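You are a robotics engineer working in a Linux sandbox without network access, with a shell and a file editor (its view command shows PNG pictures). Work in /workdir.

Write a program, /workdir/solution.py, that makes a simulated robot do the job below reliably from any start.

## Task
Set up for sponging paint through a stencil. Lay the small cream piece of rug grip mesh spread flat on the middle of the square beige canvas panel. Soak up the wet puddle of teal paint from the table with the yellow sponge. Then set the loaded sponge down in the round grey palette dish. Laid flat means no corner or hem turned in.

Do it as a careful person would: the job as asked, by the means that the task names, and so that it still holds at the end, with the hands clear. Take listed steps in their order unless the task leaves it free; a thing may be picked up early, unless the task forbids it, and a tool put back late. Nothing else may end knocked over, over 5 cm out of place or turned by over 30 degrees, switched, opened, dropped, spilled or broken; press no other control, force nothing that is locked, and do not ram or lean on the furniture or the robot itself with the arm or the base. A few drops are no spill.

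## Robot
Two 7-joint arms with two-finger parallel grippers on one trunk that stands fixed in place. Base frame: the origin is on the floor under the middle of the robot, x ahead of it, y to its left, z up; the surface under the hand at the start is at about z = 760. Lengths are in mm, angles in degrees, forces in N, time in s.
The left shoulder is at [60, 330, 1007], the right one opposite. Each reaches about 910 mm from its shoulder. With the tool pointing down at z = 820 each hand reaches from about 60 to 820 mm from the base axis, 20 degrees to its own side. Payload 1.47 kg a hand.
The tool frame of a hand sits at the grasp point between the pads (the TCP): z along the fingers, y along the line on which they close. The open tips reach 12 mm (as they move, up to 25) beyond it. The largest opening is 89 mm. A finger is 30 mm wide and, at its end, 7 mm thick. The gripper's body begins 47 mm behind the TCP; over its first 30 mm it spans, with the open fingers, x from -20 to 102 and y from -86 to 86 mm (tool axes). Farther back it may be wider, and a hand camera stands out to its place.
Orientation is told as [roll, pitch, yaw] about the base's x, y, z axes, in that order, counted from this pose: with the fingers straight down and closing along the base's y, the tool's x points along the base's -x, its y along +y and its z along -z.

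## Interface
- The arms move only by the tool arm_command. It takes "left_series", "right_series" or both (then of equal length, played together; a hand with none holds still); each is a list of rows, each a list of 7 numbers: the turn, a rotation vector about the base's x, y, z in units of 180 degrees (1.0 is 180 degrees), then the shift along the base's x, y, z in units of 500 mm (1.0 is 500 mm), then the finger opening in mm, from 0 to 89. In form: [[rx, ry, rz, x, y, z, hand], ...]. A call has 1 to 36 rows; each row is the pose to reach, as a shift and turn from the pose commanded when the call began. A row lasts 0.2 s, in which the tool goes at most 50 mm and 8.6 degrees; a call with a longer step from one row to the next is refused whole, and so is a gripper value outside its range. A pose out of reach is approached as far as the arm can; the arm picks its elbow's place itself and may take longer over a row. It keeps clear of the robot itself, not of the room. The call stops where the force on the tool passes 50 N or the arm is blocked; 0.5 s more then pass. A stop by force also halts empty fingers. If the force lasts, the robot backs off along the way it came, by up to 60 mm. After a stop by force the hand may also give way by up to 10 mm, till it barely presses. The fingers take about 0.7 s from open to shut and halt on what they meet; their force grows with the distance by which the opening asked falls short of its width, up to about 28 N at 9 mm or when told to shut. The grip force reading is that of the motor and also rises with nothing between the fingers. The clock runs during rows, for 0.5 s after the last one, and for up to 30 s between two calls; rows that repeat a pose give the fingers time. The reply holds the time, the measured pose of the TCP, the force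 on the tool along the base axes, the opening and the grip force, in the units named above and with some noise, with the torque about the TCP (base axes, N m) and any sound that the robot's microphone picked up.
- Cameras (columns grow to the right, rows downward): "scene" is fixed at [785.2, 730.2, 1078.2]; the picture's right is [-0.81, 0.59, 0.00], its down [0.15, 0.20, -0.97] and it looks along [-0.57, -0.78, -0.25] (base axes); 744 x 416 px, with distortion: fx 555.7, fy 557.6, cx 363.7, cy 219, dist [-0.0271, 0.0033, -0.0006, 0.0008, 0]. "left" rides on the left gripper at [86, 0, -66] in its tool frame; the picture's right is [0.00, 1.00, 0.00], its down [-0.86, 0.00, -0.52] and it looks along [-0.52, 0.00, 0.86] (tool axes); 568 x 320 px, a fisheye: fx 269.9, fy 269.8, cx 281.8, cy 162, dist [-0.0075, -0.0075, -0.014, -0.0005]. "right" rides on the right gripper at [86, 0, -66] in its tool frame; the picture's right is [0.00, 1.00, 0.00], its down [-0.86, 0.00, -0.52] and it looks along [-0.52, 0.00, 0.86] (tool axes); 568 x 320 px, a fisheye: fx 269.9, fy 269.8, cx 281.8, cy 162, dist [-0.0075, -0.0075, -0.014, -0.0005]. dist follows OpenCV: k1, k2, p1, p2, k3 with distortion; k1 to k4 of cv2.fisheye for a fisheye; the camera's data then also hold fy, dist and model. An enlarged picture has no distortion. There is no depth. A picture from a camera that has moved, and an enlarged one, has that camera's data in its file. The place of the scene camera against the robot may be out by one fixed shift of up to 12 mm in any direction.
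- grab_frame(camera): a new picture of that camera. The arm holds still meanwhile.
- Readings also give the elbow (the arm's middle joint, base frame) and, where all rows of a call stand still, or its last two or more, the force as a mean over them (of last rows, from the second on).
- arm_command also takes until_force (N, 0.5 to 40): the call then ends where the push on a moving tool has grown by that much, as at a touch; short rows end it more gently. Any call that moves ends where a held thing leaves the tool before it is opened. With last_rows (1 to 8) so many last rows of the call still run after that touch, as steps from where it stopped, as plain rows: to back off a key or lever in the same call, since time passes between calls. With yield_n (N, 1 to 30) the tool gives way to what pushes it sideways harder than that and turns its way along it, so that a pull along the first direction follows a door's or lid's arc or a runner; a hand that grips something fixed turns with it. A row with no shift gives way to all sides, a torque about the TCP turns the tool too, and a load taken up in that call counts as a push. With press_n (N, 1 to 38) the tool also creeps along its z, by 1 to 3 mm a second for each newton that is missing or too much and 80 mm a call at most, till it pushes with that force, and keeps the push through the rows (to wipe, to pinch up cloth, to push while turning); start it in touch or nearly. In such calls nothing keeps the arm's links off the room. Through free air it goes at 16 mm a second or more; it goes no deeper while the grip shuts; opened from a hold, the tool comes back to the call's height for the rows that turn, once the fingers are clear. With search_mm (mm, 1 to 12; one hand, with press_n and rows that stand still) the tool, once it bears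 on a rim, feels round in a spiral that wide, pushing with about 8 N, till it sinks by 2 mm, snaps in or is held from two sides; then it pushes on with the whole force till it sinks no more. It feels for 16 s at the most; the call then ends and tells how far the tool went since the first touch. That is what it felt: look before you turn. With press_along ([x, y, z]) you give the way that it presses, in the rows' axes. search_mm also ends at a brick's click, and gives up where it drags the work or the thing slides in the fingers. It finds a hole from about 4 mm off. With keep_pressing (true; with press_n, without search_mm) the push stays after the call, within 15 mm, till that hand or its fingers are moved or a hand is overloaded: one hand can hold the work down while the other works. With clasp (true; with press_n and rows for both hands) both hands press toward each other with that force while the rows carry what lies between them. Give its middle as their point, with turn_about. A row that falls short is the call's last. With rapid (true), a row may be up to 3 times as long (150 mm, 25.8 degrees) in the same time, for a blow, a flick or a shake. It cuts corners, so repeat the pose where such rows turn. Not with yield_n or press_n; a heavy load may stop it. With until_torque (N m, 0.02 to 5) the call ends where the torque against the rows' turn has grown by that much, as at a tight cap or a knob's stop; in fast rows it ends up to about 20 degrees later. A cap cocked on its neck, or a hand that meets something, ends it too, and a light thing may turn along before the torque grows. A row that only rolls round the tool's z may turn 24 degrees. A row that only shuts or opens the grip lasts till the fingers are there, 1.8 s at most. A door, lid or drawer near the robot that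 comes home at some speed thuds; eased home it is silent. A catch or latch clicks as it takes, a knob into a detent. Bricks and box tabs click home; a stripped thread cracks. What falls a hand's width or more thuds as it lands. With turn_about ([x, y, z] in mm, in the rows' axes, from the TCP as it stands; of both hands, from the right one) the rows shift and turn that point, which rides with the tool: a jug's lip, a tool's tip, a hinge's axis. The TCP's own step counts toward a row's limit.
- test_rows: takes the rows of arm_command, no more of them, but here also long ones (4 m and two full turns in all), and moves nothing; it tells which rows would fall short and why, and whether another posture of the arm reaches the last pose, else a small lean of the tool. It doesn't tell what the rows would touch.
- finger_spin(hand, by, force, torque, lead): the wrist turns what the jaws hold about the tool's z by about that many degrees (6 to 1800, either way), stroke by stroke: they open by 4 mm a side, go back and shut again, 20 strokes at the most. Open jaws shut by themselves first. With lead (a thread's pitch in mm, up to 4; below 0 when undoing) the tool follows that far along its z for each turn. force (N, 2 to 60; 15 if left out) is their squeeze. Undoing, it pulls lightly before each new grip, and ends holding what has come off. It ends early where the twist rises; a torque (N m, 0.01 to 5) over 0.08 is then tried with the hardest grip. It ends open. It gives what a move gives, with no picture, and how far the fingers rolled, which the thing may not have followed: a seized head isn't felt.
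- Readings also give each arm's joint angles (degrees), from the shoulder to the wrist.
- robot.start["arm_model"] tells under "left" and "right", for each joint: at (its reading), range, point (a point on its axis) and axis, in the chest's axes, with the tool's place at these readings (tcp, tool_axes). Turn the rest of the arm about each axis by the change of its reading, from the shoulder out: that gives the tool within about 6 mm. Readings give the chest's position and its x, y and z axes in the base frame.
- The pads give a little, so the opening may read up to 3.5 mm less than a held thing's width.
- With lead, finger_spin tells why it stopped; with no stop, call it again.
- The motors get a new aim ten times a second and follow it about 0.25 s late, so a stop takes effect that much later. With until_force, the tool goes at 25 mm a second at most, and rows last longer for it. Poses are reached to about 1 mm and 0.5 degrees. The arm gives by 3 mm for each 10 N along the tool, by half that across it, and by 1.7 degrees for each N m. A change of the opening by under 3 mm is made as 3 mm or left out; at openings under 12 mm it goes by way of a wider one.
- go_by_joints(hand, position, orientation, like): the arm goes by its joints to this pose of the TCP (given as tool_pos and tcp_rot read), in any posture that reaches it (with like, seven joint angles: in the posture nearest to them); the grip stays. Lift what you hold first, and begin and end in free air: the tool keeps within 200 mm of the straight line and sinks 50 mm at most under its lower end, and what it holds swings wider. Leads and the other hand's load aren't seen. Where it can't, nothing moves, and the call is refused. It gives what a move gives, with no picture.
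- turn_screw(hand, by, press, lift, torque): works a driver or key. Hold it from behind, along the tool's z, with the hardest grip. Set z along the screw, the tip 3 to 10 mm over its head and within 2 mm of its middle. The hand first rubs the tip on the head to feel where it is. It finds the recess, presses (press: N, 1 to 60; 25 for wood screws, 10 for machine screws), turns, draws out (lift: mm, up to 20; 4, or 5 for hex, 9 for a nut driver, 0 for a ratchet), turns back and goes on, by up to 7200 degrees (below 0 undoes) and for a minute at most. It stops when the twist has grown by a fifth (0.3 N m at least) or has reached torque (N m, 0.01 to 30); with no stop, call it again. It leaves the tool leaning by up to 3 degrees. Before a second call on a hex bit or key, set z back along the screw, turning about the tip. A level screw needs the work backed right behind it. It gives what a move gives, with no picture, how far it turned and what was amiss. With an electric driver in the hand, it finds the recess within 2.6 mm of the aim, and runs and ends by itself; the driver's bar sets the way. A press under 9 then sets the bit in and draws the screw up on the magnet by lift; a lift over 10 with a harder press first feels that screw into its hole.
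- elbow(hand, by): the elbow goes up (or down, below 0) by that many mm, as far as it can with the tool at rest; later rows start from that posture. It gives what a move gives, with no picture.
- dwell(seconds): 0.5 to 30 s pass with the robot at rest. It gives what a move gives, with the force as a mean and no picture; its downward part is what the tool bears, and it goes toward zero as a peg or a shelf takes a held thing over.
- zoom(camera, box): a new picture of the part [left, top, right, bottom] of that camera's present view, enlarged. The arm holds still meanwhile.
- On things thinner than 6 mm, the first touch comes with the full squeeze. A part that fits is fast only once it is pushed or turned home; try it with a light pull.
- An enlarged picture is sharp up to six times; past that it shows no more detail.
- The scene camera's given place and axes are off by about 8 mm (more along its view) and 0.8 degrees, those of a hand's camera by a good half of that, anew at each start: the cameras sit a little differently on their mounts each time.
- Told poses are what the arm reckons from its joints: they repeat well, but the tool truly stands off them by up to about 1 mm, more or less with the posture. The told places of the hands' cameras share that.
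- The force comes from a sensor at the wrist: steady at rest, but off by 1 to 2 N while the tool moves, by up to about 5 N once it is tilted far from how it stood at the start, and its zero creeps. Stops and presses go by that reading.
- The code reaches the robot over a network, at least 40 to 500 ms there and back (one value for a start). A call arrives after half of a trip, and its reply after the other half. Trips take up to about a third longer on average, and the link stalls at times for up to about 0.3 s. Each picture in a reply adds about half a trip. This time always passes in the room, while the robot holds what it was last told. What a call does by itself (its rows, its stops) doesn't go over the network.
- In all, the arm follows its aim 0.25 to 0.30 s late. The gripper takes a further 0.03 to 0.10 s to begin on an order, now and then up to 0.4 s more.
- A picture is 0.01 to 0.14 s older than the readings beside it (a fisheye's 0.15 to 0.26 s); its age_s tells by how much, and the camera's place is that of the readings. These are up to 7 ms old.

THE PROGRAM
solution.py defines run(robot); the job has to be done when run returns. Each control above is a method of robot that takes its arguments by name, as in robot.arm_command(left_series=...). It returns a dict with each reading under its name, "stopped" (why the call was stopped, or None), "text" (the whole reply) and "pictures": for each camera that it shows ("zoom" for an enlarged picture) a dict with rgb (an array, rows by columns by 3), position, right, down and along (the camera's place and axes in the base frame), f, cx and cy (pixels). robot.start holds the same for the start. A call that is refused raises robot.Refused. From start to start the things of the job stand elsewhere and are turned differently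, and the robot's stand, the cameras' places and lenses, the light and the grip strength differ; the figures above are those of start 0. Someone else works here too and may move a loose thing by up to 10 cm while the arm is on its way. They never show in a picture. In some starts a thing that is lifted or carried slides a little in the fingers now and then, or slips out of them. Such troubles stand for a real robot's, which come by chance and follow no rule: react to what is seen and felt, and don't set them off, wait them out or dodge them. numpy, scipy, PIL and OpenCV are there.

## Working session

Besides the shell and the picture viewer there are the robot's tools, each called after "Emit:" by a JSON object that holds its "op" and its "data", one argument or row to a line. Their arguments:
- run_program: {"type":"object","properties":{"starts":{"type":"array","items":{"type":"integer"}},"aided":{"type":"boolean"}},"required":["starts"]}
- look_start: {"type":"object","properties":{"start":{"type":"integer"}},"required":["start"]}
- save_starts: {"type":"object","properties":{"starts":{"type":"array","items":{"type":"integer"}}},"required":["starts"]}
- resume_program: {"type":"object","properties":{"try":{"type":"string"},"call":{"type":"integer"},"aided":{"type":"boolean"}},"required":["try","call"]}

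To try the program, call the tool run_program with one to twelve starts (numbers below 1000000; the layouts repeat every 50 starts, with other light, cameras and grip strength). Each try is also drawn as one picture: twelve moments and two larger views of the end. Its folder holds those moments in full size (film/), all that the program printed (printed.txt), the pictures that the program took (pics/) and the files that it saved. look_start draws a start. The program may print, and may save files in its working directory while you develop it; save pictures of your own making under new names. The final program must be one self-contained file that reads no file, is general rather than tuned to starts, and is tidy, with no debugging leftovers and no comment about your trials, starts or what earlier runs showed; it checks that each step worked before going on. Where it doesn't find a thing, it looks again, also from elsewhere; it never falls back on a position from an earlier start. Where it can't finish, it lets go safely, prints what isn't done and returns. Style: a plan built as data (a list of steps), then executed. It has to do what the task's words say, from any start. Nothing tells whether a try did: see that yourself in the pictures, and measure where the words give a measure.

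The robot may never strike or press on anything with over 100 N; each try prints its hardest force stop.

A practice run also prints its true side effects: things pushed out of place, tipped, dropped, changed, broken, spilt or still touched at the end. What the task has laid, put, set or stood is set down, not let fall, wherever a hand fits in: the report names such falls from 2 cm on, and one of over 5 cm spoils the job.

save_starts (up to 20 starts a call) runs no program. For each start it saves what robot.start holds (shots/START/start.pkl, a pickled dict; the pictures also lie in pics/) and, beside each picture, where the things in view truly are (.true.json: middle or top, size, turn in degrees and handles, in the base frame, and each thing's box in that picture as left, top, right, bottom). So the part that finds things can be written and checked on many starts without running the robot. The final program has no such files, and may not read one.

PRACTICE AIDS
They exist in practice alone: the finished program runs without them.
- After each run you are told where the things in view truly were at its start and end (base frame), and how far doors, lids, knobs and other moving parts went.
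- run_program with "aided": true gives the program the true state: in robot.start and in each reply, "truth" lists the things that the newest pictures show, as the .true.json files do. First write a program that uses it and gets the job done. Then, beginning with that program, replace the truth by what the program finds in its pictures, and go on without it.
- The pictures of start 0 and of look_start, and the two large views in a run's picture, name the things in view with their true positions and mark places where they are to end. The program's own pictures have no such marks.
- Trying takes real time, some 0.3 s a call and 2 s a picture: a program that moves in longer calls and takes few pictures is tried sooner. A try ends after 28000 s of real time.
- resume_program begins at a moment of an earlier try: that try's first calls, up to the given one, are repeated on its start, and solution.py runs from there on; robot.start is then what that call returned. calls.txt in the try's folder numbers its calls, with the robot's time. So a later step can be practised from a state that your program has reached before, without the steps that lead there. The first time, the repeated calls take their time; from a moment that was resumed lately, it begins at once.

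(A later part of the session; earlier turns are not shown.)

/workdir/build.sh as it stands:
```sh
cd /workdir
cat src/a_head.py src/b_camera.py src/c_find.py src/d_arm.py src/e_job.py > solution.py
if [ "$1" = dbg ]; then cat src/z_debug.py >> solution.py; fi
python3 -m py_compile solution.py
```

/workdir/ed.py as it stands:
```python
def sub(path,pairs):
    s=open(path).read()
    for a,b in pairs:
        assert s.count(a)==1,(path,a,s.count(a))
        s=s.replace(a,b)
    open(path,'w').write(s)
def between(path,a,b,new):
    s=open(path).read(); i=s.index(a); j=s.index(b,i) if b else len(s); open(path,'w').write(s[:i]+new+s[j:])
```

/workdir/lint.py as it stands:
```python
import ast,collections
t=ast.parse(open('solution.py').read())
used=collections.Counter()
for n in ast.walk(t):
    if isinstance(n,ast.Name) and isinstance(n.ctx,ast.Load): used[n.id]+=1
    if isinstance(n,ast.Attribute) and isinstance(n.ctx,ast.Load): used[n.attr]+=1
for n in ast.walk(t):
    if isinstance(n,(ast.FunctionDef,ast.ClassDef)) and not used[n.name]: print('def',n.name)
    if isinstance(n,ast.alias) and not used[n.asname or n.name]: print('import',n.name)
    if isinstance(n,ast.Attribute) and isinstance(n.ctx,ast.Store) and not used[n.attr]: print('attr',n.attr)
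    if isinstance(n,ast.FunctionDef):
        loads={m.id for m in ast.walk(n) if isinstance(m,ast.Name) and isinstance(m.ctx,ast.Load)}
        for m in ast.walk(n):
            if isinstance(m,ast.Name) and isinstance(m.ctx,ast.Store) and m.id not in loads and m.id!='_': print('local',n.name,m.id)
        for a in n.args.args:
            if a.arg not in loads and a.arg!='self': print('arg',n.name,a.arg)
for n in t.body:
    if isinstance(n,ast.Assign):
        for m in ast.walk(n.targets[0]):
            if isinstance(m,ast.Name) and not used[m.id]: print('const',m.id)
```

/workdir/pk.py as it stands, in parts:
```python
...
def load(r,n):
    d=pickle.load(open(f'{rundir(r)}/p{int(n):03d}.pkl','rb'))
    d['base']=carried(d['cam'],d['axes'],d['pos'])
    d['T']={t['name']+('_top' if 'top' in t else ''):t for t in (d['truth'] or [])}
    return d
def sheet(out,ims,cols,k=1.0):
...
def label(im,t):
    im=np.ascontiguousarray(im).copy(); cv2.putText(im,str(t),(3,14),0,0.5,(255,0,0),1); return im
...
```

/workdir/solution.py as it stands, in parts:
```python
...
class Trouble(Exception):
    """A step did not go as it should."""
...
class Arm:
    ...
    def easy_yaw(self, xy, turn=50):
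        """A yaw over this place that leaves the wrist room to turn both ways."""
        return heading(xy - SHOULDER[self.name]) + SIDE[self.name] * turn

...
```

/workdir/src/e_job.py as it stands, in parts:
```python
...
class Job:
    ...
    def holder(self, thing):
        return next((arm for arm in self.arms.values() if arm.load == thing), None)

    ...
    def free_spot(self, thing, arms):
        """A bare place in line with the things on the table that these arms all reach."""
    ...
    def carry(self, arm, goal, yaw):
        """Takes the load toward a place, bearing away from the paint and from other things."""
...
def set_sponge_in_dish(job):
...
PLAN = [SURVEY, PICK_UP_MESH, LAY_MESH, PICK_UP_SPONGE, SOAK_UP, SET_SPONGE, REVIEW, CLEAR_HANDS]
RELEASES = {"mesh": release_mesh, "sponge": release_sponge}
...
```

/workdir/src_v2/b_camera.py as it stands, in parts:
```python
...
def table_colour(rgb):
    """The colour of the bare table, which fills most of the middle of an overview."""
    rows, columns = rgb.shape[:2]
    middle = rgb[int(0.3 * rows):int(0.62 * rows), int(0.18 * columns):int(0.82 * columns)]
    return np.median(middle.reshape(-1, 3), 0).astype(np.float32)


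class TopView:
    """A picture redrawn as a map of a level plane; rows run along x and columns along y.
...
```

```bash
cd /workdir && cat > e12.py <<'E'
from ed import *
between('src/e_job.py','def give_up','def run','''def stow_sponge(job):
    """A sponge that may have paint in it is safest in the dish."""
    if job.holder("sponge"):
        set_sponge_in_dish(job)


def set_loads_down(job):
    for arm in job.arms.values():
        if arm.load:
            xy = job.free_spot(arm.load, [arm])
            job.carry(arm, xy, arm.easy_yaw(xy))
            RELEASES[arm.load](job, arm)


GIVING_UP = [recover, stow_sponge, set_loads_down, clear_hands]


''')
between('src/e_job.py','    if to_do:\n        try:',None,'''    if to_do:
        for action in GIVING_UP:
            try:
                action(job)
            except (Trouble, robot.Refused) as trouble:
                print(f"while letting go: {trouble}")
        print("not done: " + "; ".join(step.name for step in to_do))
''')
E
python3 e12.py && sh build.sh && cat >> solution.py <<'E'

MOST_SETBACKS = 1
_run = run
def _fail(job): raise Trouble('forced')
def run(robot):
    if robot.start['right_tool_pos'][2] == 1009.1:
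        PLAN[2] = PLAN[2]._replace(do=_fail)
    else:
        PLAN[4] = PLAN[4]._replace(check=lambda job: False)
    _run(robot)
E
```

```text
(no output)
```

Emit:
{"op": "run_program", "data": {
  "starts": [0,3],
  "aided": true
}}

```text
start 0: the program ran to its end; ended at 32 s after 23 calls; force stops 0; side effects: none; picture: runs/019_start0/film.png
truly, at the start (base frame, mm): rug grip mesh middle [445.0, 120.0, 761.0], its own corners [[422.0, 153.0, 761.0], [411.0, 98.0, 761.0], [472.0, 86.0, 761.0], [483.0, 141.0, 761.0]], 100% lying open; canvas face top [425.0, -360.0, 764.0], turned -90.0 degrees; sponge middle [307.0, -209.0, 774.0]; palette top [450.0, 328.0, 764.0], turned 55.0 degrees; brayer roller middle [600.0, -365.0, 775.0], turned to 0.3 degrees (shut 0.0, open 360.0); canvas panel middle [425.0, -360.0, 762.0], turned -90.0 degrees; brayer middle [595.0, -431.0, 771.0], turned 86.0 degrees; gear stamp middle [715.0, -355.0, 773.0], turned -86.0 degrees; clock stamp middle [710.0, -430.0, 773.0], turned -97.0 degrees; palette middle [450.0, 328.0, 769.0], turned 55.0 degrees; sepia ink pad lid middle [824.0, -385.0, 776.0], turned to -0.0 degrees (shut 0.0, open 170.0); sepia ink pad middle [827.0, -385.0, 767.0], turned -90.0 degrees; journal page middle [749.0, 18.0, 761.0], its own corners [[620.0, 109.0, 761.0], [631.0, -73.0, 761.0], [873.0, -63.0, 761.0], [870.0, 119.0, 761.0]], 100% lying open; craft mat middle [753.0, 10.0, 760.0], its own corners [[550.0, 262.0, 760.0], [550.0, -242.0, 760.0], [956.0, -242.0, 760.0], [956.0, 262.0, 760.0]], 100% lying open; plywood tag middle [845.0, -515.0, 761.0], turned -93.0 degrees
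truly, at the end (base frame, mm): rug grip mesh middle [463.0, 116.0, 761.0], its own corners [[436.0, 146.0, 761.0], [433.0, 90.0, 761.0], [495.0, 86.0, 761.0], [498.0, 142.0, 761.0]], 100% lying open; canvas face top [425.0, -360.0, 764.0], turned -90.0 degrees; sponge middle [307.0, -209.0, 774.0]; palette top [450.0, 328.0, 764.0], turned 55.0 degrees; canvas panel middle [425.0, -360.0, 762.0], turned -90.0 degrees; palette middle [450.0, 328.0, 769.0], turned 55.0 degrees; brayer middle [595.0, -431.0, 771.0], turned 86.0 degrees; brayer roller middle [600.0, -365.0, 775.0], turned to 0.3 degrees (shut 0.0, open 360.0)
truly, parts that move: brayer roller turns from 0 (shut) to 360 (open) degrees: 0.3 at the start, 0.3 to 0.3 on the way, 0.3 at the end; sepia ink pad lid turns from 0 (shut) to 170 (open) degrees: -0 at the start, -0 to -0 on the way, -0 at the end
done: find the things
done: pick up the mesh
setback: lay the mesh flat on the middle of the canvas: forced
done: pick up the mesh
setback: lay the mesh flat on the middle of the canvas: forced
not done: lay the mesh flat on the middle of the canvas; pick up the sponge; soak up the puddle; set the sponge down in the dish; see that the mesh has stayed in place; clear the hands

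start 3: the program ran to its end; ended at 139 s after 93 calls; force stops 0; side effects: none; picture: runs/019_start3/film.png
truly, at the start (base frame, mm): rug grip mesh middle [395.0, 170.0, 761.0], its own corners [[372.0, 203.0, 761.0], [361.0, 148.0, 761.0], [422.0, 136.0, 761.0], [433.0, 191.0, 761.0]], 100% lying open; canvas face top [375.0, -310.0, 764.0], turned -90.0 degrees; sponge middle [397.0, -104.0, 774.0]; palette top [311.0, 312.0, 764.0], turned 164.0 degrees; canvas panel middle [375.0, -310.0, 762.0], turned -90.0 degrees; brayer roller middle [550.0, -315.0, 775.0], turned to 0.3 degrees (shut 0.0, open 360.0); brayer middle [545.0, -381.0, 771.0], turned 86.0 degrees; palette middle [311.0, 312.0, 769.0], turned 164.0 degrees; gear stamp middle [665.0, -305.0, 773.0], turned -86.0 degrees; clock stamp middle [660.0, -380.0, 773.0], turned -97.0 degrees
truly, at the end (base frame, mm): rug grip mesh middle [377.0, -310.0, 765.0], its own corners [[404.0, -281.0, 765.0], [349.0, -282.0, 765.0], [349.0, -344.0, 765.0], [405.0, -343.0, 765.0]], 100% lying open; canvas face top [375.0, -310.0, 764.0], turned -90.0 degrees; sponge middle [307.0, 310.0, 778.0]; palette top [311.0, 312.0, 764.0], turned 164.0 degrees; palette middle [311.0, 312.0, 769.0], turned 164.0 degrees; canvas panel middle [375.0, -310.0, 762.0], turned -90.0 degrees; brayer middle [545.0, -381.0, 771.0], turned 86.0 degrees; brayer roller middle [550.0, -315.0, 775.0], turned to 0.3 degrees (shut 0.0, open 360.0); flat brush middle [614.0, 556.0, 766.0], turned -4.0 degrees; clock stamp middle [660.0, -380.0, 773.0], turned -97.0 degrees; narrow brush middle [609.0, 601.0, 766.0], turned 3.0 degrees
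truly, parts that move: brayer roller turns from 0 (shut) to 360 (open) degrees: 0.3 at the start, 0.3 to 0.3 on the way, 0.3 at the end; white paint flip lid turns from 0 (shut) to 160 (open) degrees: -0 at the start, -0 to -0 on the way, -0 at the end; teal paint flip lid turns from 0 (shut) to 160 (open) degrees: -0 at the start, -0 to -0 on the way, -0 at the end; sepia ink pad lid turns from 0 (shut) to 170 (open) degrees: -0 at the start, -0 to -0 on the way, -0 at the end
done: find the things
done: pick up the mesh
done: lay the mesh flat on the middle of the canvas
done: pick up the sponge
setback: soak up the puddle: the check failed
done: pick up the sponge
setback: soak up the puddle: the check failed
not done: soak up the puddle; set the sponge down in the dish; see that the mesh has stayed in place; clear the hands
```

```bash
cd /workdir && sed -i 's/print("not done: " + /print("not done or not confirmed: " + /' src/e_job.py && sh build.sh && python3 lint.py; awk 'length>100' solution.py; tail -32 solution.py; md5sum solution.py; cp solution.py final_candidate.py
```

```text
def __init__
def __init__
def __init__
            RELEASES[arm.load](job, arm)


GIVING_UP = [recover, stow_sponge, set_loads_down, clear_hands]


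def run(robot):
    job = Job(robot)
    to_do, setbacks, shaken = list(PLAN), Counter(), False
    while to_do and setbacks[to_do[0].name] <= MOST_SETBACKS:
        step = to_do[0]
        try:
            if shaken:
                recover(job)
            step.do(job)
            if not step.check(job):
                raise Trouble("the check failed")
            print(f"done: {step.name}")
            to_do, shaken = to_do[1:], False
        except (Trouble, robot.Refused) as trouble:
            print(f"setback: {step.name}: {trouble}")
            setbacks[step.name] += 1
            if setbacks[step.name] <= MOST_SETBACKS:
                to_do = step.remedy + to_do
            shaken = True
    if to_do:
        for action in GIVING_UP:
            try:
                action(job)
            except (Trouble, robot.Refused) as trouble:
                print(f"while letting go: {trouble}")
        print("not done or not confirmed: " + "; ".join(step.name for step in to_do))
8deb08bd07a79d779a16b3c9cc12107f  solution.py
```

Emit:
{"op": "run_program", "data": {
  "starts": [40,41,42,43,44,45,46,47,48,49]
}}

```text
start 40: the program ran to its end; ended at 142 s after 97 calls; force stops 0; side effects: none; picture: runs/020_start40/film.png
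truly, at the start (base frame, mm): rug grip mesh middle [395.0, 220.0, 761.0], its own corners [[372.0, 253.0, 761.0], [361.0, 198.0, 761.0], [422.0, 186.0, 761.0], [434.0, 241.0, 761.0]], 100% lying open; canvas face top [375.0, -260.0, 764.0], turned -90.0 degrees; sponge middle [257.0, -69.0, 774.0]; palette top [285.0, 379.0, 764.0], turned -179.0 degrees; brayer roller middle [550.0, -265.0, 775.0], turned to 0.3 degrees (shut 0.0, open 360.0); canvas panel middle [375.0, -260.0, 762.0], turned -90.0 degrees; brayer middle [545.0, -331.0, 771.0], turned 86.0 degrees; journal page middle [699.0, 118.0, 761.0], its own corners [[570.0, 209.0, 761.0], [581.0, 27.0, 761.0], [823.0, 37.0, 761.0], [820.0, 219.0, 761.0]], 100% lying open; craft mat middle [703.0, 110.0, 760.0], its own corners [[500.0, 362.0, 760.0], [500.0, -142.0, 760.0], [906.0, -142.0, 760.0], [906.0, 362.0, 760.0]], 100% lying open; gear stamp middle [665.0, -255.0, 773.0], turned -86.0 degrees; clock stamp middle [660.0, -330.0, 773.0], turned -97.0 degrees; palette middle [285.0, 379.0, 769.0], turned -179.0 degrees; sepia ink pad lid middle [774.0, -285.0, 776.0], turned to -0.0 degrees (shut 0.0, open 170.0); white paint flip lid middle [831.0, -13.0, 855.0], turned to -0.0 degrees (shut 0.0, open 160.0); rinse jar middle [835.0, 510.0, 808.0], turned -90.0 degrees; bottle cap middle [831.0, -12.0, 846.0], turned -13.0 degrees
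truly, at the end (base frame, mm): rug grip mesh middle [379.0, -260.0, 765.0], its own corners [[405.0, -229.0, 765.0], [350.0, -233.0, 765.0], [354.0, -295.0, 765.0], [409.0, -291.0, 765.0]], 100% lying open; canvas face top [375.0, -260.0, 764.0], turned -90.0 degrees; sponge middle [284.0, 378.0, 778.0]; palette top [285.0, 379.0, 764.0], turned -179.0 degrees; palette middle [285.0, 379.0, 769.0], turned -179.0 degrees; canvas panel middle [375.0, -260.0, 762.0], turned -90.0 degrees; brayer middle [545.0, -331.0, 771.0], turned 86.0 degrees; brayer roller middle [550.0, -265.0, 775.0], turned to 0.3 degrees (shut 0.0, open 360.0); clock stamp middle [660.0, -330.0, 773.0], turned -97.0 degrees
truly, parts that move: brayer roller turns from 0 (shut) to 360 (open) degrees: 0.3 at the start, 0.3 to 0.3 on the way, 0.3 at the end; sepia ink pad lid turns from 0 (shut) to 170 (open) degrees: -0 at the start, -0 to -0 on the way, -0 at the end; white paint flip lid turns from 0 (shut) to 160 (open) degrees: -0 at the start, -0 to -0 on the way, -0 at the end; teal paint flip lid turns from 0 (shut) to 160 (open) degrees: -0 at the start, -0 to -0 on the way, -0 at the end
done: find the things
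done: pick up the mesh
done: lay the mesh flat on the middle of the canvas
done: pick up the sponge
done: soak up the puddle
done: set the sponge down in the dish
done: see that the mesh has stayed in place
done: clear the hands

start 41: the program ran to its end; ended at 147 s after 101 calls; force stops 0; side effects: none; picture: runs/020_start41/film.png
truly, at the start (base frame, mm): rug grip mesh middle [395.0, 220.0, 761.0], its own corners [[372.0, 253.0, 761.0], [361.0, 198.0, 761.0], [422.0, 186.0, 761.0], [434.0, 241.0, 761.0]], 100% lying open; canvas face top [375.0, -260.0, 764.0], turned -90.0 degrees; sponge middle [255.0, -252.0, 774.0]; palette top [284.0, 357.0, 764.0], turned 10.0 degrees; canvas panel middle [375.0, -260.0, 762.0], turned -90.0 degrees; brayer roller middle [550.0, -265.0, 775.0], turned to 0.3 degrees (shut 0.0, open 360.0); brayer middle [545.0, -331.0, 771.0], turned 86.0 degrees; gear stamp middle [665.0, -255.0, 773.0], turned -86.0 degrees; palette middle [284.0, 357.0, 769.0], turned 10.0 degrees; clock stamp middle [660.0, -330.0, 773.0], turned -97.0 degrees; journal page middle [699.0, 118.0, 761.0], its own corners [[570.0, 209.0, 761.0], [581.0, 27.0, 761.0], [823.0, 37.0, 761.0], [820.0, 219.0, 761.0]], 100% lying open; craft mat middle [703.0, 110.0, 760.0], its own corners [[500.0, 362.0, 760.0], [500.0, -142.0, 760.0], [906.0, -142.0, 760.0], [906.0, 362.0, 760.0]], 100% lying open; sepia ink pad lid middle [774.0, -285.0, 776.0], turned to -0.0 degrees (shut 0.0, open 170.0); sepia ink pad middle [777.0, -285.0, 767.0], turned -90.0 degrees; teal paint flip lid middle [822.0, -46.0, 855.0], turned to -0.0 degrees (shut 0.0, open 160.0); bottle cap middle [823.0, -45.0, 846.0], turned -23.0 degrees
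truly, at the end (base frame, mm): rug grip mesh middle [376.0, -262.0, 765.0], its own corners [[405.0, -235.0, 765.0], [350.0, -232.0, 765.0], [347.0, -294.0, 765.0], [402.0, -297.0, 765.0]], 100% lying open; canvas face top [375.0, -260.0, 764.0], turned -90.0 degrees; sponge middle [283.0, 354.0, 778.0]; palette top [284.0, 357.0, 764.0], turned 10.0 degrees; palette middle [284.0, 357.0, 769.0], turned 10.0 degrees; canvas panel middle [375.0, -260.0, 762.0], turned -90.0 degrees; brayer middle [545.0, -331.0, 771.0], turned 86.0 degrees; brayer roller middle [550.0, -265.0, 775.0], turned to 0.3 degrees (shut 0.0, open 360.0); clock stamp middle [660.0, -330.0, 773.0], turned -97.0 degrees
truly, parts that move: brayer roller turns from 0 (shut) to 360 (open) degrees: 0.3 at the start, 0.3 to 0.3 on the way, 0.3 at the end; sepia ink pad lid turns from 0 (shut) to 170 (open) degrees: -0 at the start, -0 to -0 on the way, -0 at the end; teal paint flip lid turns from 0 (shut) to 160 (open) degrees: -0 at the start, -0 to -0 on the way, -0 at the end; white paint flip lid turns from 0 (shut) to 160 (open) degrees: -0 at the start, -0 to -0 on the way, -0 at the end
done: find the things
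done: pick up the mesh
done: lay the mesh flat on the middle of the canvas
done: pick up the sponge
done: soak up the puddle
done: set the sponge down in the dish
done: see that the mesh has stayed in place
done: clear the hands

start 42: the program ran to its end; ended at 148 s after 97 calls; force stops 0; side effects: none; picture: runs/020_start42/film.png
truly, at the start (base frame, mm): rug grip mesh middle [445.0, 220.0, 761.0], its own corners [[422.0, 253.0, 761.0], [411.0, 198.0, 761.0], [472.0, 186.0, 761.0], [484.0, 241.0, 761.0]], 100% lying open; canvas face top [425.0, -260.0, 764.0], turned -90.0 degrees; sponge middle [311.0, -275.0, 774.0]; palette top [405.0, 474.0, 764.0], turned -12.0 degrees; canvas panel middle [425.0, -260.0, 762.0], turned -90.0 degrees; palette middle [405.0, 474.0, 769.0], turned -12.0 degrees; brayer roller middle [600.0, -265.0, 775.0], turned to 0.3 degrees (shut 0.0, open 360.0); journal page middle [749.0, 118.0, 761.0], its own corners [[620.0, 209.0, 761.0], [631.0, 27.0, 761.0], [873.0, 37.0, 761.0], [870.0, 219.0, 761.0]], 100% lying open; craft mat middle [753.0, 110.0, 760.0], its own corners [[550.0, 362.0, 760.0], [550.0, -142.0, 760.0], [956.0, -142.0, 760.0], [956.0, 362.0, 760.0]], 100% lying open; brayer middle [595.0, -331.0, 771.0], turned 86.0 degrees
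truly, at the end (base frame, mm): rug grip mesh middle [423.0, -258.0, 765.0], its own corners [[456.0, -234.0, 765.0], [401.0, -225.0, 765.0], [390.0, -286.0, 765.0], [445.0, -296.0, 765.0]], 100% lying open; canvas face top [425.0, -260.0, 764.0], turned -90.0 degrees; sponge middle [408.0, 470.0, 778.0]; palette top [405.0, 474.0, 764.0], turned -12.0 degrees; palette middle [405.0, 474.0, 769.0], turned -12.0 degrees; canvas panel middle [425.0, -260.0, 762.0], turned -90.0 degrees; brayer middle [595.0, -331.0, 771.0], turned 86.0 degrees; brayer roller middle [600.0, -265.0, 775.0], turned to 0.3 degrees (shut 0.0, open 360.0)
truly, parts that move: brayer roller turns from 0 (shut) to 360 (open) degrees: 0.3 at the start, 0.3 to 0.3 on the way, 0.3 at the end; white paint flip lid turns from 0 (shut) to 160 (open) degrees: -0 at the start, -0 to -0 on the way, -0 at the end; teal paint flip lid turns from 0 (shut) to 160 (open) degrees: -0 at the start, -0 to -0 on the way, -0 at the end; sepia ink pad lid turns from 0 (shut) to 170 (open) degrees: -0 at the start, -0 to -0 on the way, -0 at the end
done: find the things
done: pick up the mesh
done: lay the mesh flat on the middle of the canvas
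done: pick up the sponge
done: soak up the puddle
done: set the sponge down in the dish
done: see that the mesh has stayed in place
done: clear the hands

start 43: the program ran to its end; ended at 201 s after 115 calls; force stops 0; side effects: none; picture: runs/020_start43/film.png
truly, at the start (base frame, mm): rug grip mesh middle [445.0, 120.0, 761.0], its own corners [[422.0, 153.0, 761.0], [411.0, 98.0, 761.0], [472.0, 86.0, 761.0], [483.0, 141.0, 761.0]], 100% lying open; canvas face top [425.0, -360.0, 764.0], turned -90.0 degrees; sponge middle [312.0, -246.0, 774.0]; palette top [471.0, 434.0, 764.0], turned -86.0 degrees; canvas panel middle [425.0, -360.0, 762.0], turned -90.0 degrees; brayer roller middle [600.0, -365.0, 775.0], turned to 0.3 degrees (shut 0.0, open 360.0); palette middle [471.0, 434.0, 769.0], turned -86.0 degrees; brayer middle [595.0, -431.0, 771.0], turned 86.0 degrees; journal page middle [749.0, 18.0, 761.0], its own corners [[620.0, 109.0, 761.0], [631.0, -73.0, 761.0], [873.0, -63.0, 761.0], [870.0, 119.0, 761.0]], 100% lying open; craft mat middle [753.0, 10.0, 760.0], its own corners [[550.0, 262.0, 760.0], [550.0, -242.0, 760.0], [956.0, -242.0, 760.0], [956.0, 262.0, 760.0]], 100% lying open; gear stamp middle [715.0, -355.0, 773.0], turned -86.0 degrees
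truly, at the end (base frame, mm): rug grip mesh middle [445.0, 120.0, 761.0], its own corners [[422.0, 153.0, 761.0], [411.0, 98.0, 761.0], [472.0, 86.0, 761.0], [483.0, 141.0, 761.0]], 100% lying open; canvas face top [425.0, -360.0, 764.0], turned -90.0 degrees; sponge middle [312.0, -246.0, 774.0]; palette top [471.0, 434.0, 764.0], turned -86.0 degrees; canvas panel middle [425.0, -360.0, 762.0], turned -90.0 degrees; palette middle [471.0, 434.0, 769.0], turned -86.0 degrees; brayer middle [595.0, -431.0, 771.0], turned 86.0 degrees; brayer roller middle [600.0, -365.0, 775.0], turned to 0.3 degrees (shut 0.0, open 360.0)
truly, parts that move: brayer roller turns from 0 (shut) to 360 (open) degrees: 0.3 at the start, 0.3 to 0.3 on the way, 0.3 at the end; teal paint flip lid turns from 0 (shut) to 160 (open) degrees: -0 at the start, -0 to -0 on the way, -0 at the end
setback: find the things: nowhere to be seen: dish
setback: find the things: nowhere to be seen: dish
setback: find the things: nowhere to be seen: dish
setback: find the things: nowhere to be seen: dish
setback: find the things: nowhere to be seen: dish
setback: find the things: nowhere to be seen: dish
not done or not confirmed: find the things; pick up the mesh; lay the mesh flat on the middle of the canvas; pick up the sponge; soak up the puddle; set the sponge down in the dish; see that the mesh has stayed in place; clear the hands

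start 44: the program ran to its end; ended at 142 s after 94 calls; force stops 0; side effects: none; picture: runs/020_start44/film.png
truly, at the start (base frame, mm): rug grip mesh middle [445.0, 120.0, 761.0], its own corners [[422.0, 153.0, 761.0], [411.0, 98.0, 761.0], [472.0, 86.0, 761.0], [483.0, 141.0, 761.0]], 100% lying open; canvas face top [425.0, -360.0, 764.0], turned -90.0 degrees; sponge middle [494.0, -82.0, 774.0]; palette top [344.0, 367.0, 764.0], turned 90.0 degrees; palette middle [344.0, 367.0, 769.0], turned 90.0 degrees; canvas panel middle [425.0, -360.0, 762.0], turned -90.0 degrees; brayer roller middle [600.0, -365.0, 775.0], turned to 0.3 degrees (shut 0.0, open 360.0); brayer middle [595.0, -431.0, 771.0], turned 86.0 degrees
truly, at the end (base frame, mm): rug grip mesh middle [426.0, -359.0, 765.0], its own corners [[448.0, -326.0, 765.0], [394.0, -336.0, 765.0], [405.0, -397.0, 765.0], [460.0, -387.0, 765.0]], 100% lying open; canvas face top [425.0, -360.0, 764.0], turned -90.0 degrees; sponge middle [346.0, 366.0, 778.0]; palette top [344.0, 367.0, 764.0], turned 90.0 degrees; palette middle [344.0, 367.0, 769.0], turned 90.0 degrees; canvas panel middle [425.0, -360.0, 762.0], turned -90.0 degrees; brayer middle [595.0, -431.0, 771.0], turned 86.0 degrees; brayer roller middle [600.0, -365.0, 775.0], turned to 0.3 degrees (shut 0.0, open 360.0)
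truly, parts that move: brayer roller turns from 0 (shut) to 360 (open) degrees: 0.3 at the start, 0.3 to 0.3 on the way, 0.3 at the end; sepia ink pad lid turns from 0 (shut) to 170 (open) degrees: -0 at the start, -0 to -0 on the way, -0 at the end; teal paint flip lid turns from 0 (shut) to 160 (open) degrees: -0 at the start, -0 to -0 on the way, -0 at the end; white paint flip lid turns from 0 (shut) to 160 (open) degrees: -0 at the start, -0 to -0 on the way, -0 at the end
done: find the things
done: pick up the mesh
done: lay the mesh flat on the middle of the canvas
done: pick up the sponge
done: soak up the puddle
done: set the sponge down in the dish
done: see that the mesh has stayed in place
done: clear the hands

start 45: the program ran to its end; ended at 180 s after 97 calls; force stops 0; side effects: none; picture: runs/020_start45/film.png
truly, at the start (base frame, mm): rug grip mesh middle [445.0, 220.0, 761.0], its own corners [[422.0, 253.0, 761.0], [411.0, 198.0, 761.0], [472.0, 186.0, 761.0], [483.0, 241.0, 761.0]], 100% lying open; canvas face top [425.0, -260.0, 764.0], turned -90.0 degrees; sponge middle [382.0, -55.0, 774.0]; palette top [357.0, 591.0, 764.0], turned 48.0 degrees; canvas panel middle [425.0, -260.0, 762.0], turned -90.0 degrees; brayer roller middle [600.0, -265.0, 775.0], turned to 0.3 degrees (shut 0.0, open 360.0); palette middle [357.0, 591.0, 769.0], turned 48.0 degrees
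truly, at the end (base frame, mm): rug grip mesh middle [428.0, -260.0, 765.0], its own corners [[454.0, -230.0, 765.0], [399.0, -232.0, 765.0], [401.0, -294.0, 765.0], [457.0, -292.0, 765.0]], 100% lying open; canvas face top [425.0, -260.0, 764.0], turned -90.0 degrees; sponge middle [359.0, 589.0, 778.0]; palette top [357.0, 591.0, 764.0], turned 48.0 degrees; palette middle [357.0, 591.0, 769.0], turned 48.0 degrees; canvas panel middle [425.0, -260.0, 762.0], turned -90.0 degrees; brayer middle [595.0, -331.0, 771.0], turned 86.0 degrees; brayer roller middle [600.0, -265.0, 775.0], turned to 0.3 degrees (shut 0.0, open 360.0)
truly, parts that move: brayer roller turns from 0 (shut) to 360 (open) degrees: 0.3 at the start, 0.3 to 0.3 on the way, 0.3 at the end; teal paint flip lid turns from 0 (shut) to 160 (open) degrees: -0 at the start, -0 to -0 on the way, -0 at the end; sepia ink pad lid turns from 0 (shut) to 170 (open) degrees: -0 at the start, -0 to -0 on the way, -0 at the end
done: find the things
done: pick up the mesh
done: lay the mesh flat on the middle of the canvas
done: pick up the sponge
done: soak up the puddle
done: set the sponge down in the dish
done: see that the mesh has stayed in place
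done: clear the hands

start 46: the program ran to its end; ended at 141 s after 83 calls; force stops 0; side effects: none; picture: runs/020_start46/film.png
truly, at the start (base frame, mm): rug grip mesh middle [445.0, 120.0, 761.0], its own corners [[422.0, 153.0, 761.0], [411.0, 98.0, 761.0], [472.0, 86.0, 761.0], [483.0, 141.0, 761.0]], 100% lying open; canvas face top [425.0, -360.0, 764.0], turned -90.0 degrees; sponge middle [434.0, -221.0, 774.0]; palette top [449.0, 447.0, 764.0], turned -6.0 degrees; canvas panel middle [425.0, -360.0, 762.0], turned -90.0 degrees; brayer roller middle [600.0, -365.0, 775.0], turned to 0.3 degrees (shut 0.0, open 360.0); brayer middle [595.0, -431.0, 771.0], turned 86.0 degrees; gear stamp middle [715.0, -355.0, 773.0], turned -86.0 degrees; clock stamp middle [710.0, -430.0, 773.0], turned -97.0 degrees; journal page middle [749.0, 18.0, 761.0], its own corners [[620.0, 109.0, 761.0], [631.0, -73.0, 761.0], [873.0, -63.0, 761.0], [870.0, 119.0, 761.0]], 100% lying open; craft mat middle [753.0, 10.0, 760.0], its own corners [[550.0, 262.0, 760.0], [550.0, -242.0, 760.0], [956.0, -242.0, 760.0], [956.0, 262.0, 760.0]], 100% lying open; palette middle [449.0, 447.0, 769.0], turned -6.0 degrees
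truly, at the end (base frame, mm): rug grip mesh middle [425.0, -356.0, 765.0], its own corners [[455.0, -330.0, 765.0], [400.0, -326.0, 765.0], [395.0, -388.0, 765.0], [451.0, -392.0, 765.0]], 100% lying open; canvas face top [425.0, -360.0, 764.0], turned -90.0 degrees; sponge middle [448.0, 445.0, 778.0]; palette top [449.0, 447.0, 764.0], turned -6.0 degrees; palette middle [449.0, 447.0, 769.0], turned -6.0 degrees; canvas panel middle [425.0, -360.0, 762.0], turned -90.0 degrees; brayer middle [595.0, -431.0, 771.0], turned 86.0 degrees; brayer roller middle [600.0, -365.0, 775.0], turned to 0.3 degrees (shut 0.0, open 360.0)
truly, parts that move: brayer roller turns from 0 (shut) to 360 (open) degrees: 0.3 at the start, 0.3 to 0.3 on the way, 0.3 at the end; sepia ink pad lid turns from 0 (shut) to 170 (open) degrees: -0 at the start, -0 to -0 on the way, -0 at the end
done: find the things
done: pick up the mesh
done: lay the mesh flat on the middle of the canvas
done: pick up the sponge
done: soak up the puddle
done: set the sponge down in the dish
done: see that the mesh has stayed in place
done: clear the hands

start 47: the program ran to its end; ended at 179 s after 98 calls; force stops 0; side effects: none; picture: runs/020_start47/film.png
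truly, at the start (base frame, mm): rug grip mesh middle [445.0, 120.0, 761.0], its own corners [[422.0, 153.0, 761.0], [411.0, 98.0, 761.0], [472.0, 86.0, 761.0], [483.0, 141.0, 761.0]], 100% lying open; canvas face top [425.0, -360.0, 764.0], turned -90.0 degrees; sponge middle [362.0, -229.0, 774.0]; palette top [438.0, 337.0, 764.0], turned 5.0 degrees; canvas panel middle [425.0, -360.0, 762.0], turned -90.0 degrees; brayer roller middle [600.0, -365.0, 775.0], turned to 0.3 degrees (shut 0.0, open 360.0); brayer middle [595.0, -431.0, 771.0], turned 86.0 degrees; palette middle [438.0, 337.0, 769.0], turned 5.0 degrees; gear stamp middle [715.0, -355.0, 773.0], turned -86.0 degrees
truly, at the end (base frame, mm): rug grip mesh middle [426.0, -362.0, 765.0], its own corners [[454.0, -333.0, 765.0], [399.0, -332.0, 765.0], [397.0, -394.0, 765.0], [453.0, -396.0, 765.0]], 100% lying open; canvas face top [425.0, -360.0, 764.0], turned -90.0 degrees; sponge middle [438.0, 336.0, 778.0]; palette top [438.0, 337.0, 764.0], turned 5.0 degrees; canvas panel middle [425.0, -360.0, 762.0], turned -90.0 degrees; palette middle [438.0, 337.0, 769.0], turned 5.0 degrees; brayer middle [595.0, -431.0, 771.0], turned 86.0 degrees; brayer roller middle [600.0, -365.0, 775.0], turned to 0.3 degrees (shut 0.0, open 360.0)
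truly, parts that move: brayer roller turns from 0 (shut) to 360 (open) degrees: 0.3 at the start, 0.3 to 0.3 on the way, 0.3 at the end; sepia ink pad lid turns from 0 (shut) to 170 (open) degrees: -0 at the start, -0 to -0 on the way, -0 at the end
done: find the things
done: pick up the mesh
done: lay the mesh flat on the middle of the canvas
done: pick up the sponge
done: soak up the puddle
done: set the sponge down in the dish
done: see that the mesh has stayed in place
done: clear the hands

start 48: the program ran to its end; ended at 149 s after 83 calls; force stops 0; side effects: none; picture: runs/020_start48/film.png
truly, at the start (base frame, mm): rug grip mesh middle [445.0, 170.0, 761.0], its own corners [[422.0, 203.0, 761.0], [411.0, 148.0, 761.0], [472.0, 136.0, 761.0], [483.0, 191.0, 761.0]], 100% lying open; canvas face top [425.0, -310.0, 764.0], turned -90.0 degrees; sponge middle [382.0, -114.0, 774.0]; palette top [380.0, 314.0, 764.0], turned -112.0 degrees; palette middle [380.0, 314.0, 769.0], turned -112.0 degrees; canvas panel middle [425.0, -310.0, 762.0], turned -90.0 degrees; brayer roller middle [600.0, -315.0, 775.0], turned to 0.3 degrees (shut 0.0, open 360.0); brayer middle [595.0, -381.0, 771.0], turned 86.0 degrees; gear stamp middle [715.0, -305.0, 773.0], turned -86.0 degrees; clock stamp middle [710.0, -380.0, 773.0], turned -97.0 degrees; journal page middle [749.0, 68.0, 761.0], its own corners [[620.0, 159.0, 761.0], [631.0, -23.0, 761.0], [873.0, -13.0, 761.0], [870.0, 169.0, 761.0]], 100% lying open; craft mat middle [753.0, 60.0, 760.0], its own corners [[550.0, 312.0, 760.0], [550.0, -192.0, 760.0], [956.0, -192.0, 760.0], [956.0, 312.0, 760.0]], 100% lying open
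truly, at the end (base frame, mm): rug grip mesh middle [424.0, -307.0, 765.0], its own corners [[455.0, -282.0, 765.0], [400.0, -275.0, 765.0], [392.0, -337.0, 765.0], [448.0, -344.0, 765.0]], 100% lying open; canvas face top [425.0, -310.0, 764.0], turned -90.0 degrees; sponge middle [379.0, 315.0, 778.0]; palette top [380.0, 314.0, 764.0], turned -112.0 degrees; palette middle [380.0, 314.0, 769.0], turned -112.0 degrees; canvas panel middle [425.0, -310.0, 762.0], turned -90.0 degrees; brayer middle [595.0, -381.0, 771.0], turned 86.0 degrees; brayer roller middle [600.0, -315.0, 775.0], turned to 0.3 degrees (shut 0.0, open 360.0)
truly, parts that move: brayer roller turns from 0 (shut) to 360 (open) degrees: 0.3 at the start, 0.3 to 0.3 on the way, 0.3 at the end; white paint flip lid turns from 0 (shut) to 160 (open) degrees: -0 at the start, -0 to -0 on the way, -0 at the end; teal paint flip lid turns from 0 (shut) to 160 (open) degrees: -0 at the start, -0 to -0 on the way, -0 at the end; sepia ink pad lid turns from 0 (shut) to 170 (open) degrees: -0 at the start, -0 to -0 on the way, -0 at the end
done: find the things
done: pick up the mesh
done: lay the mesh flat on the middle of the canvas
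done: pick up the sponge
done: soak up the puddle
done: set the sponge down in the dish
done: see that the mesh has stayed in place
done: clear the hands

start 49: the program ran to its end; ended at 154 s after 97 calls; force stops 0; side effects: none; picture: runs/020_start49/film.png
truly, at the start (base frame, mm): rug grip mesh middle [395.0, 220.0, 761.0], its own corners [[372.0, 253.0, 761.0], [361.0, 198.0, 761.0], [422.0, 186.0, 761.0], [434.0, 241.0, 761.0]], 100% lying open; canvas face top [375.0, -260.0, 764.0], turned -90.0 degrees; sponge middle [446.0, -75.0, 774.0]; palette top [352.0, 371.0, 764.0], turned 4.0 degrees; canvas panel middle [375.0, -260.0, 762.0], turned -90.0 degrees; brayer roller middle [550.0, -265.0, 775.0], turned to 0.3 degrees (shut 0.0, open 360.0); brayer middle [545.0, -331.0, 771.0], turned 86.0 degrees; palette middle [352.0, 371.0, 769.0], turned 4.0 degrees; gear stamp middle [665.0, -255.0, 773.0], turned -86.0 degrees; clock stamp middle [660.0, -330.0, 773.0], turned -97.0 degrees; teal paint flip lid middle [822.0, -46.0, 855.0], turned to -0.0 degrees (shut 0.0, open 160.0); bottle cap middle [823.0, -45.0, 846.0], turned -23.0 degrees; journal page middle [699.0, 118.0, 761.0], its own corners [[570.0, 209.0, 761.0], [581.0, 27.0, 761.0], [823.0, 37.0, 761.0], [820.0, 219.0, 761.0]], 100% lying open; white paint flip lid middle [831.0, -13.0, 855.0], turned to -0.0 degrees (shut 0.0, open 160.0); craft mat middle [703.0, 110.0, 760.0], its own corners [[500.0, 362.0, 760.0], [500.0, -142.0, 760.0], [906.0, -142.0, 760.0], [906.0, 362.0, 760.0]], 100% lying open; bottle cap middle [831.0, -12.0, 846.0], turned -13.0 degrees
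truly, at the end (base frame, mm): rug grip mesh middle [373.0, -260.0, 765.0], its own corners [[406.0, -237.0, 765.0], [352.0, -226.0, 765.0], [340.0, -287.0, 765.0], [395.0, -298.0, 765.0]], 100% lying open; canvas face top [375.0, -260.0, 764.0], turned -90.0 degrees; sponge middle [354.0, 369.0, 778.0]; palette top [352.0, 371.0, 764.0], turned 4.0 degrees; palette middle [352.0, 371.0, 769.0], turned 4.0 degrees; canvas panel middle [375.0, -260.0, 762.0], turned -90.0 degrees; brayer middle [545.0, -331.0, 771.0], turned 86.0 degrees; brayer roller middle [550.0, -265.0, 775.0], turned to 0.3 degrees (shut 0.0, open 360.0); clock stamp middle [660.0, -330.0, 773.0], turned -97.0 degrees
truly, parts that move: brayer roller turns from 0 (shut) to 360 (open) degrees: 0.3 at the start, 0.3 to 0.3 on the way, 0.3 at the end; teal paint flip lid turns from 0 (shut) to 160 (open) degrees: -0 at the start, -0 to -0 on the way, -0 at the end; white paint flip lid turns from 0 (shut) to 160 (open) degrees: -0 at the start, -0 to -0 on the way, -0 at the end; sepia ink pad lid turns from 0 (shut) to 170 (open) degrees: -0 at the start, -0 to -0 on the way, -0 at the end
done: find the things
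done: pick up the mesh
done: lay the mesh flat on the middle of the canvas
done: pick up the sponge
done: soak up the puddle
done: set the sponge down in the dish
done: see that the mesh has stayed in place
done: clear the hands
```

```bash
cd /workdir && ls runs/020_start43/pics | head -30 | tr '\n' ' '; cat > g7.py <<'E'
import json
exec(open('pk.py').read().split("if __name__")[0])
P=[p for p in sorted(glob.glob('runs/020_start43/pics/*.png')) if 'scene' not in p and '/000_' not in p][:8]
sheet('v/u.png',[label(cv2.imread(p)[...,::-1],p[-14:]) for p in P],3,0.9)
def cam(p):
    c={k:(np.array(v) if isinstance(v,list) else v) for k,v in json.load(open(p[:-3]+'json')).items()}
    c['rgb']=np.ascontiguousarray(cv2.imread(p)[...,::-1]); c['name']=p; c['clear']=np.ones(c['rgb'].shape[:2],bool); return c
C=[cam(p) for p in P]; tb={}
for c in C:
    s='left' in c['name']; tb.setdefault(s,table_colour(c['rgb'])); c['table']=tb[s]
    V=TopView(c,778,[471,434],100,1); r=np.linalg.norm(V.xy-[471,434],axis=-1)
    print(c['name'][-14:],c['table'],'in',[np.percentile(i[r<60],[10,50,90]) for i in (V.light,V.green,V.blue)],'out',[np.median(i[(r>70)&(r<80)]).round(2) for i in (V.light,V.green,V.blue)])
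E
python3 g7.py
```

```text
000_left.json 000_left.png 000_right.json 000_right.png 000_scene.json 000_scene.png 002_left.json 002_left.png 004_right.json 004_right.png 007_right.json 007_right.png 009_left.json 009_left.png 013_right.json 013_right.png 017_left.json 017_left.png 019_left.json 019_left.png 023_right.json 023_right.png 026_right.json 026_right.png 028_left.json 028_left.png 031_left.json 031_left.png 033_right.json 033_right.png s/002_left.png [254. 226. 158.] in [array([0.11, 0.12, 0.12]), array([0.11, 0.11, 0.12]), array([0.35, 0.35, 0.35])] out [np.float32(-0.11), np.float32(-0.09), np.float32(-0.01)]
/004_right.png [188. 140.  96.] in [array([0.19, 0.36, 0.43]), array([0.17, 0.22, 0.23]), array([0.28, 0.32, 0.33])] out [np.float32(-0.1), np.float32(-0.04), np.float32(-0.09)]
/007_right.png [188. 140.  96.] in [array([-3.58, -3.56, -3.36]), array([0.24, 0.29, 0.42]), array([0.36, 0.36, 0.36])] out [np.float32(-3.58), np.float32(0.29), np.float32(0.36)]
s/009_left.png [254. 226. 158.] in [array([0.11, 0.12, 0.12]), array([0.11, 0.11, 0.12]), array([0.34, 0.35, 0.35])] out [np.float32(-0.09), np.float32(-0.08), np.float32(0.07)]
/013_right.png [188. 140.  96.] in [array([0.13, 0.3 , 0.34]), array([0.2 , 0.22, 0.22]), array([0.31, 0.32, 0.33])] out [np.float32(-0.17), np.float32(-0.05), np.float32(-0.11)]
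s/017_left.png [254. 226. 158.] in [array([0.11, 0.12, 0.12]), array([0.11, 0.11, 0.12]), array([0.35, 0.35, 0.35])] out [np.float32(-0.15), np.float32(-0.13), np.float32(-0.03)]
s/019_left.png [254. 226. 158.] in [array([0.09, 0.12, 0.12]), array([0.11, 0.11, 0.12]), array([0.34, 0.35, 0.35])] out [np.float32(-0.17), np.float32(-0.12), np.float32(-0.03)]
/023_right.png [188. 140.  96.] in [array([0.06, 0.3 , 0.34]), array([0.17, 0.22, 0.22]), array([0.28, 0.32, 0.33])] out [np.float32(-0.41), np.float32(-0.03), np.float32(-0.02)]
```

View /workdir/v/u.png

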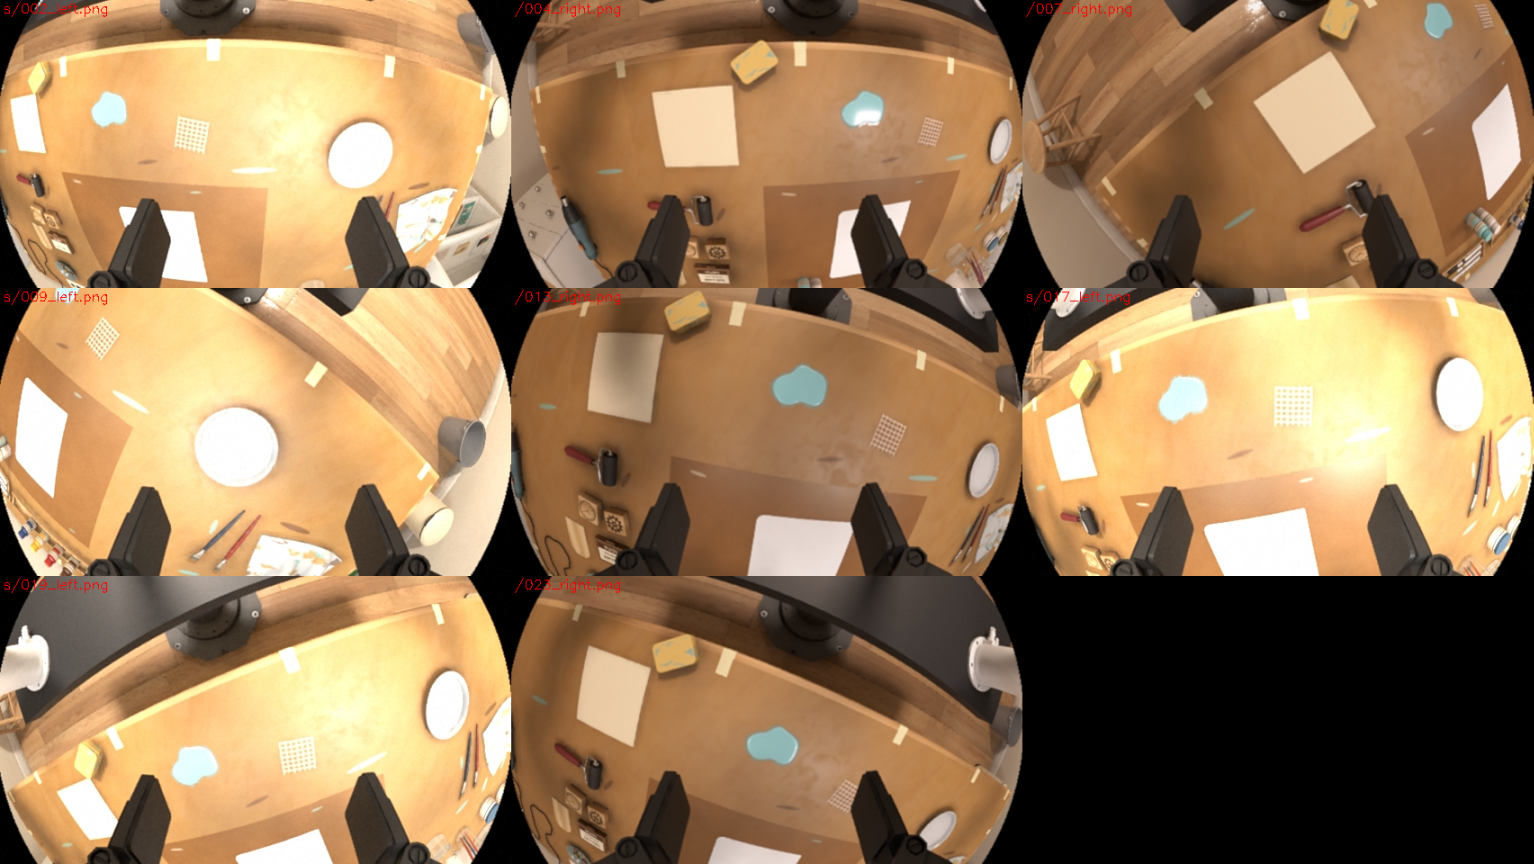

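Emit:
{"op": "save_starts", "data": {
  "starts": [43,2000,2001,2002,2003,2004,2005,2006,2007,2008,2009,2010,2011,2012,2013,2014,2015,2016,2017,2018]
}}

```text
shots/43: start.pkl, pics/000_scene.true.json, pics/000_right.true.json, pics/000_left.true.json
shots/2000: start.pkl, pics/000_scene.true.json, pics/000_right.true.json, pics/000_left.true.json
shots/2001: start.pkl, pics/000_scene.true.json, pics/000_right.true.json, pics/000_left.true.json
shots/2002: start.pkl, pics/000_scene.true.json, pics/000_right.true.json, pics/000_left.true.json
shots/2003: start.pkl, pics/000_scene.true.json, pics/000_right.true.json, pics/000_left.true.json
shots/2004: start.pkl, pics/000_scene.true.json, pics/000_right.true.json, pics/000_left.true.json
shots/2005: start.pkl, pics/000_scene.true.json, pics/000_right.true.json, pics/000_left.true.json
shots/2006: start.pkl, pics/000_scene.true.json, pics/000_right.true.json, pics/000_left.true.json
shots/2007: start.pkl, pics/000_scene.true.json, pics/000_right.true.json, pics/000_left.true.json
shots/2008: start.pkl, pics/000_scene.true.json, pics/000_right.true.json, pics/000_left.true.json
shots/2009: start.pkl, pics/000_scene.true.json, pics/000_right.true.json, pics/000_left.true.json
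shots/2010: start.pkl, pics/000_scene.true.json, pics/000_right.true.json, pics/000_left.true.json
shots/2011: start.pkl, pics/000_scene.true.json, pics/000_right.true.json, pics/000_left.true.json
shots/2012: start.pkl, pics/000_scene.true.json, pics/000_right.true.json, pics/000_left.true.json
shots/2013: start.pkl, pics/000_scene.true.json, pics/000_right.true.json, pics/000_left.true.json
shots/2014: start.pkl, pics/000_scene.true.json, pics/000_right.true.json, pics/000_left.true.json
shots/2015: start.pkl, pics/000_scene.true.json, pics/000_right.true.json, pics/000_left.true.json
shots/2016: start.pkl, pics/000_scene.true.json, pics/000_right.true.json, pics/000_left.true.json
shots/2017: start.pkl, pics/000_scene.true.json, pics/000_right.true.json, pics/000_left.true.json
shots/2018: start.pkl, pics/000_scene.true.json, pics/000_right.true.json, pics/000_left.true.json
```

```bash
cd /workdir; cat > expo.py <<'E'
import os
exec(open('pk.py').read().split("if __name__")[0])
R=[]
for D in sorted(glob.glob('shots/*'),key=lambda p:int(p[6:])):
    s=pickle.load(open(D+'/start.pkl','rb'))
    for n in('left','right'):
        R.append((int(D[6:]),n,table_colour(s['pictures'][n]['rgb'])))
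R.sort(key=lambda r:-r[2][1])
print(len(R),'green percentiles',np.percentile([r[2][1] for r in R],[0,2,10,25,50,75,90,95,98,100]))
print('bright',[(a,b[0],c.astype(int).tolist()) for a,b,c in R[:int(sys.argv[1])]])
print('dark',[(a,b[0],c.astype(int).tolist()) for a,b,c in R[-6:]])
E
python3 expo.py 10
```

```text
120 green percentiles [106.   109.9  124.6  131.   145.   154.   165.1  172.05 177.86 196.  ]
bright [(43, 'l', [252, 196, 137]), (8, 'r', [228, 182, 137]), (17, 'l', [231, 179, 122]), (28, 'l', [216, 176, 119]), (33, 'l', [228, 176, 120]), (10, 'l', [223, 173, 118]), (19, 'l', [226, 172, 120]), (23, 'l', [214, 168, 115]), (31, 'l', [221, 168, 113]), (35, 'r', [206, 168, 126])]
dark [(22, 'l', [153, 115, 74]), (37, 'r', [159, 115, 70]), (36, 'r', [162, 113, 72]), (4, 'l', [144, 108, 71]), (26, 'r', [157, 108, 68]), (2001, 'r', [144, 106, 68])]
```

```bash
cd /workdir && cat > g8.py <<'E'
exec(open('pk.py').read().split("if __name__")[0])
ims=[]
for k in (43,8,17,2001):
    s=pickle.load(open(f'shots/{k}/start.pkl','rb'))
    for n in('left','right'): ims.append(label(s['pictures'][n]['rgb'],f'{k} {n}'))
sheet('v/u.png',ims,4,0.7)
R=[]
for D in sorted(glob.glob('runs/01[1-68]_*')+glob.glob('runs/020_*')):
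    P=[p for p in sorted(glob.glob(D+'/pics/*.png')) if 'scene' not in p]
    for n in('left','right'):
        Q=[p for p in P if n in p][:2]; im=[cv2.imread(p)[...,::-1] for p in Q]
        R.append((D[5:],n[0],*[table_colour(i).astype(int).tolist() for i in im],[int(i.mean()) for i in im]))
R.sort(key=lambda r:-r[3][1])
for r in R[:14]+R[-4:]: print(*r)
print(len(R))
E
python3 g8.py
```

```text
020_start43 l [252, 196, 137] [254, 226, 158] [175, 166]
014_start28 l [216, 176, 119] [236, 194, 137] [150, 143]
015_start28 l [216, 176, 119] [236, 194, 137] [150, 143]
013_start19 l [226, 172, 120] [234, 182, 131] [145, 141]
013_start17 r [223, 165, 110] [230, 177, 125] [152, 141]
020_start45 l [239, 175, 112] [242, 177, 116] [141, 137]
016_start33 r [189, 144, 100] [223, 174, 126] [130, 131]
014_start27 l [190, 146, 99] [223, 172, 120] [113, 124]
015_start27 l [190, 146, 99] [223, 172, 120] [113, 124]
016_start34 l [206, 151, 99] [231, 171, 112] [136, 134]
011_start0 l [186, 146, 101] [216, 169, 120] [130, 131]
013_start17 l [231, 179, 122] [215, 169, 120] [156, 137]
013_start20 l [203, 155, 111] [226, 169, 118] [129, 130]
018_start656 l [201, 152, 100] [223, 169, 113] [129, 125]
014_start22 l [153, 115, 74] [167, 126, 86] [99, 95]
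018_start353 r [160, 122, 81] [156, 125, 89] [117, 102]
014_start24 r [173, 129, 89] [159, 118, 80] [113, 91]
015_start24 r [173, 129, 89] [159, 118, 80] [113, 92]
132
```

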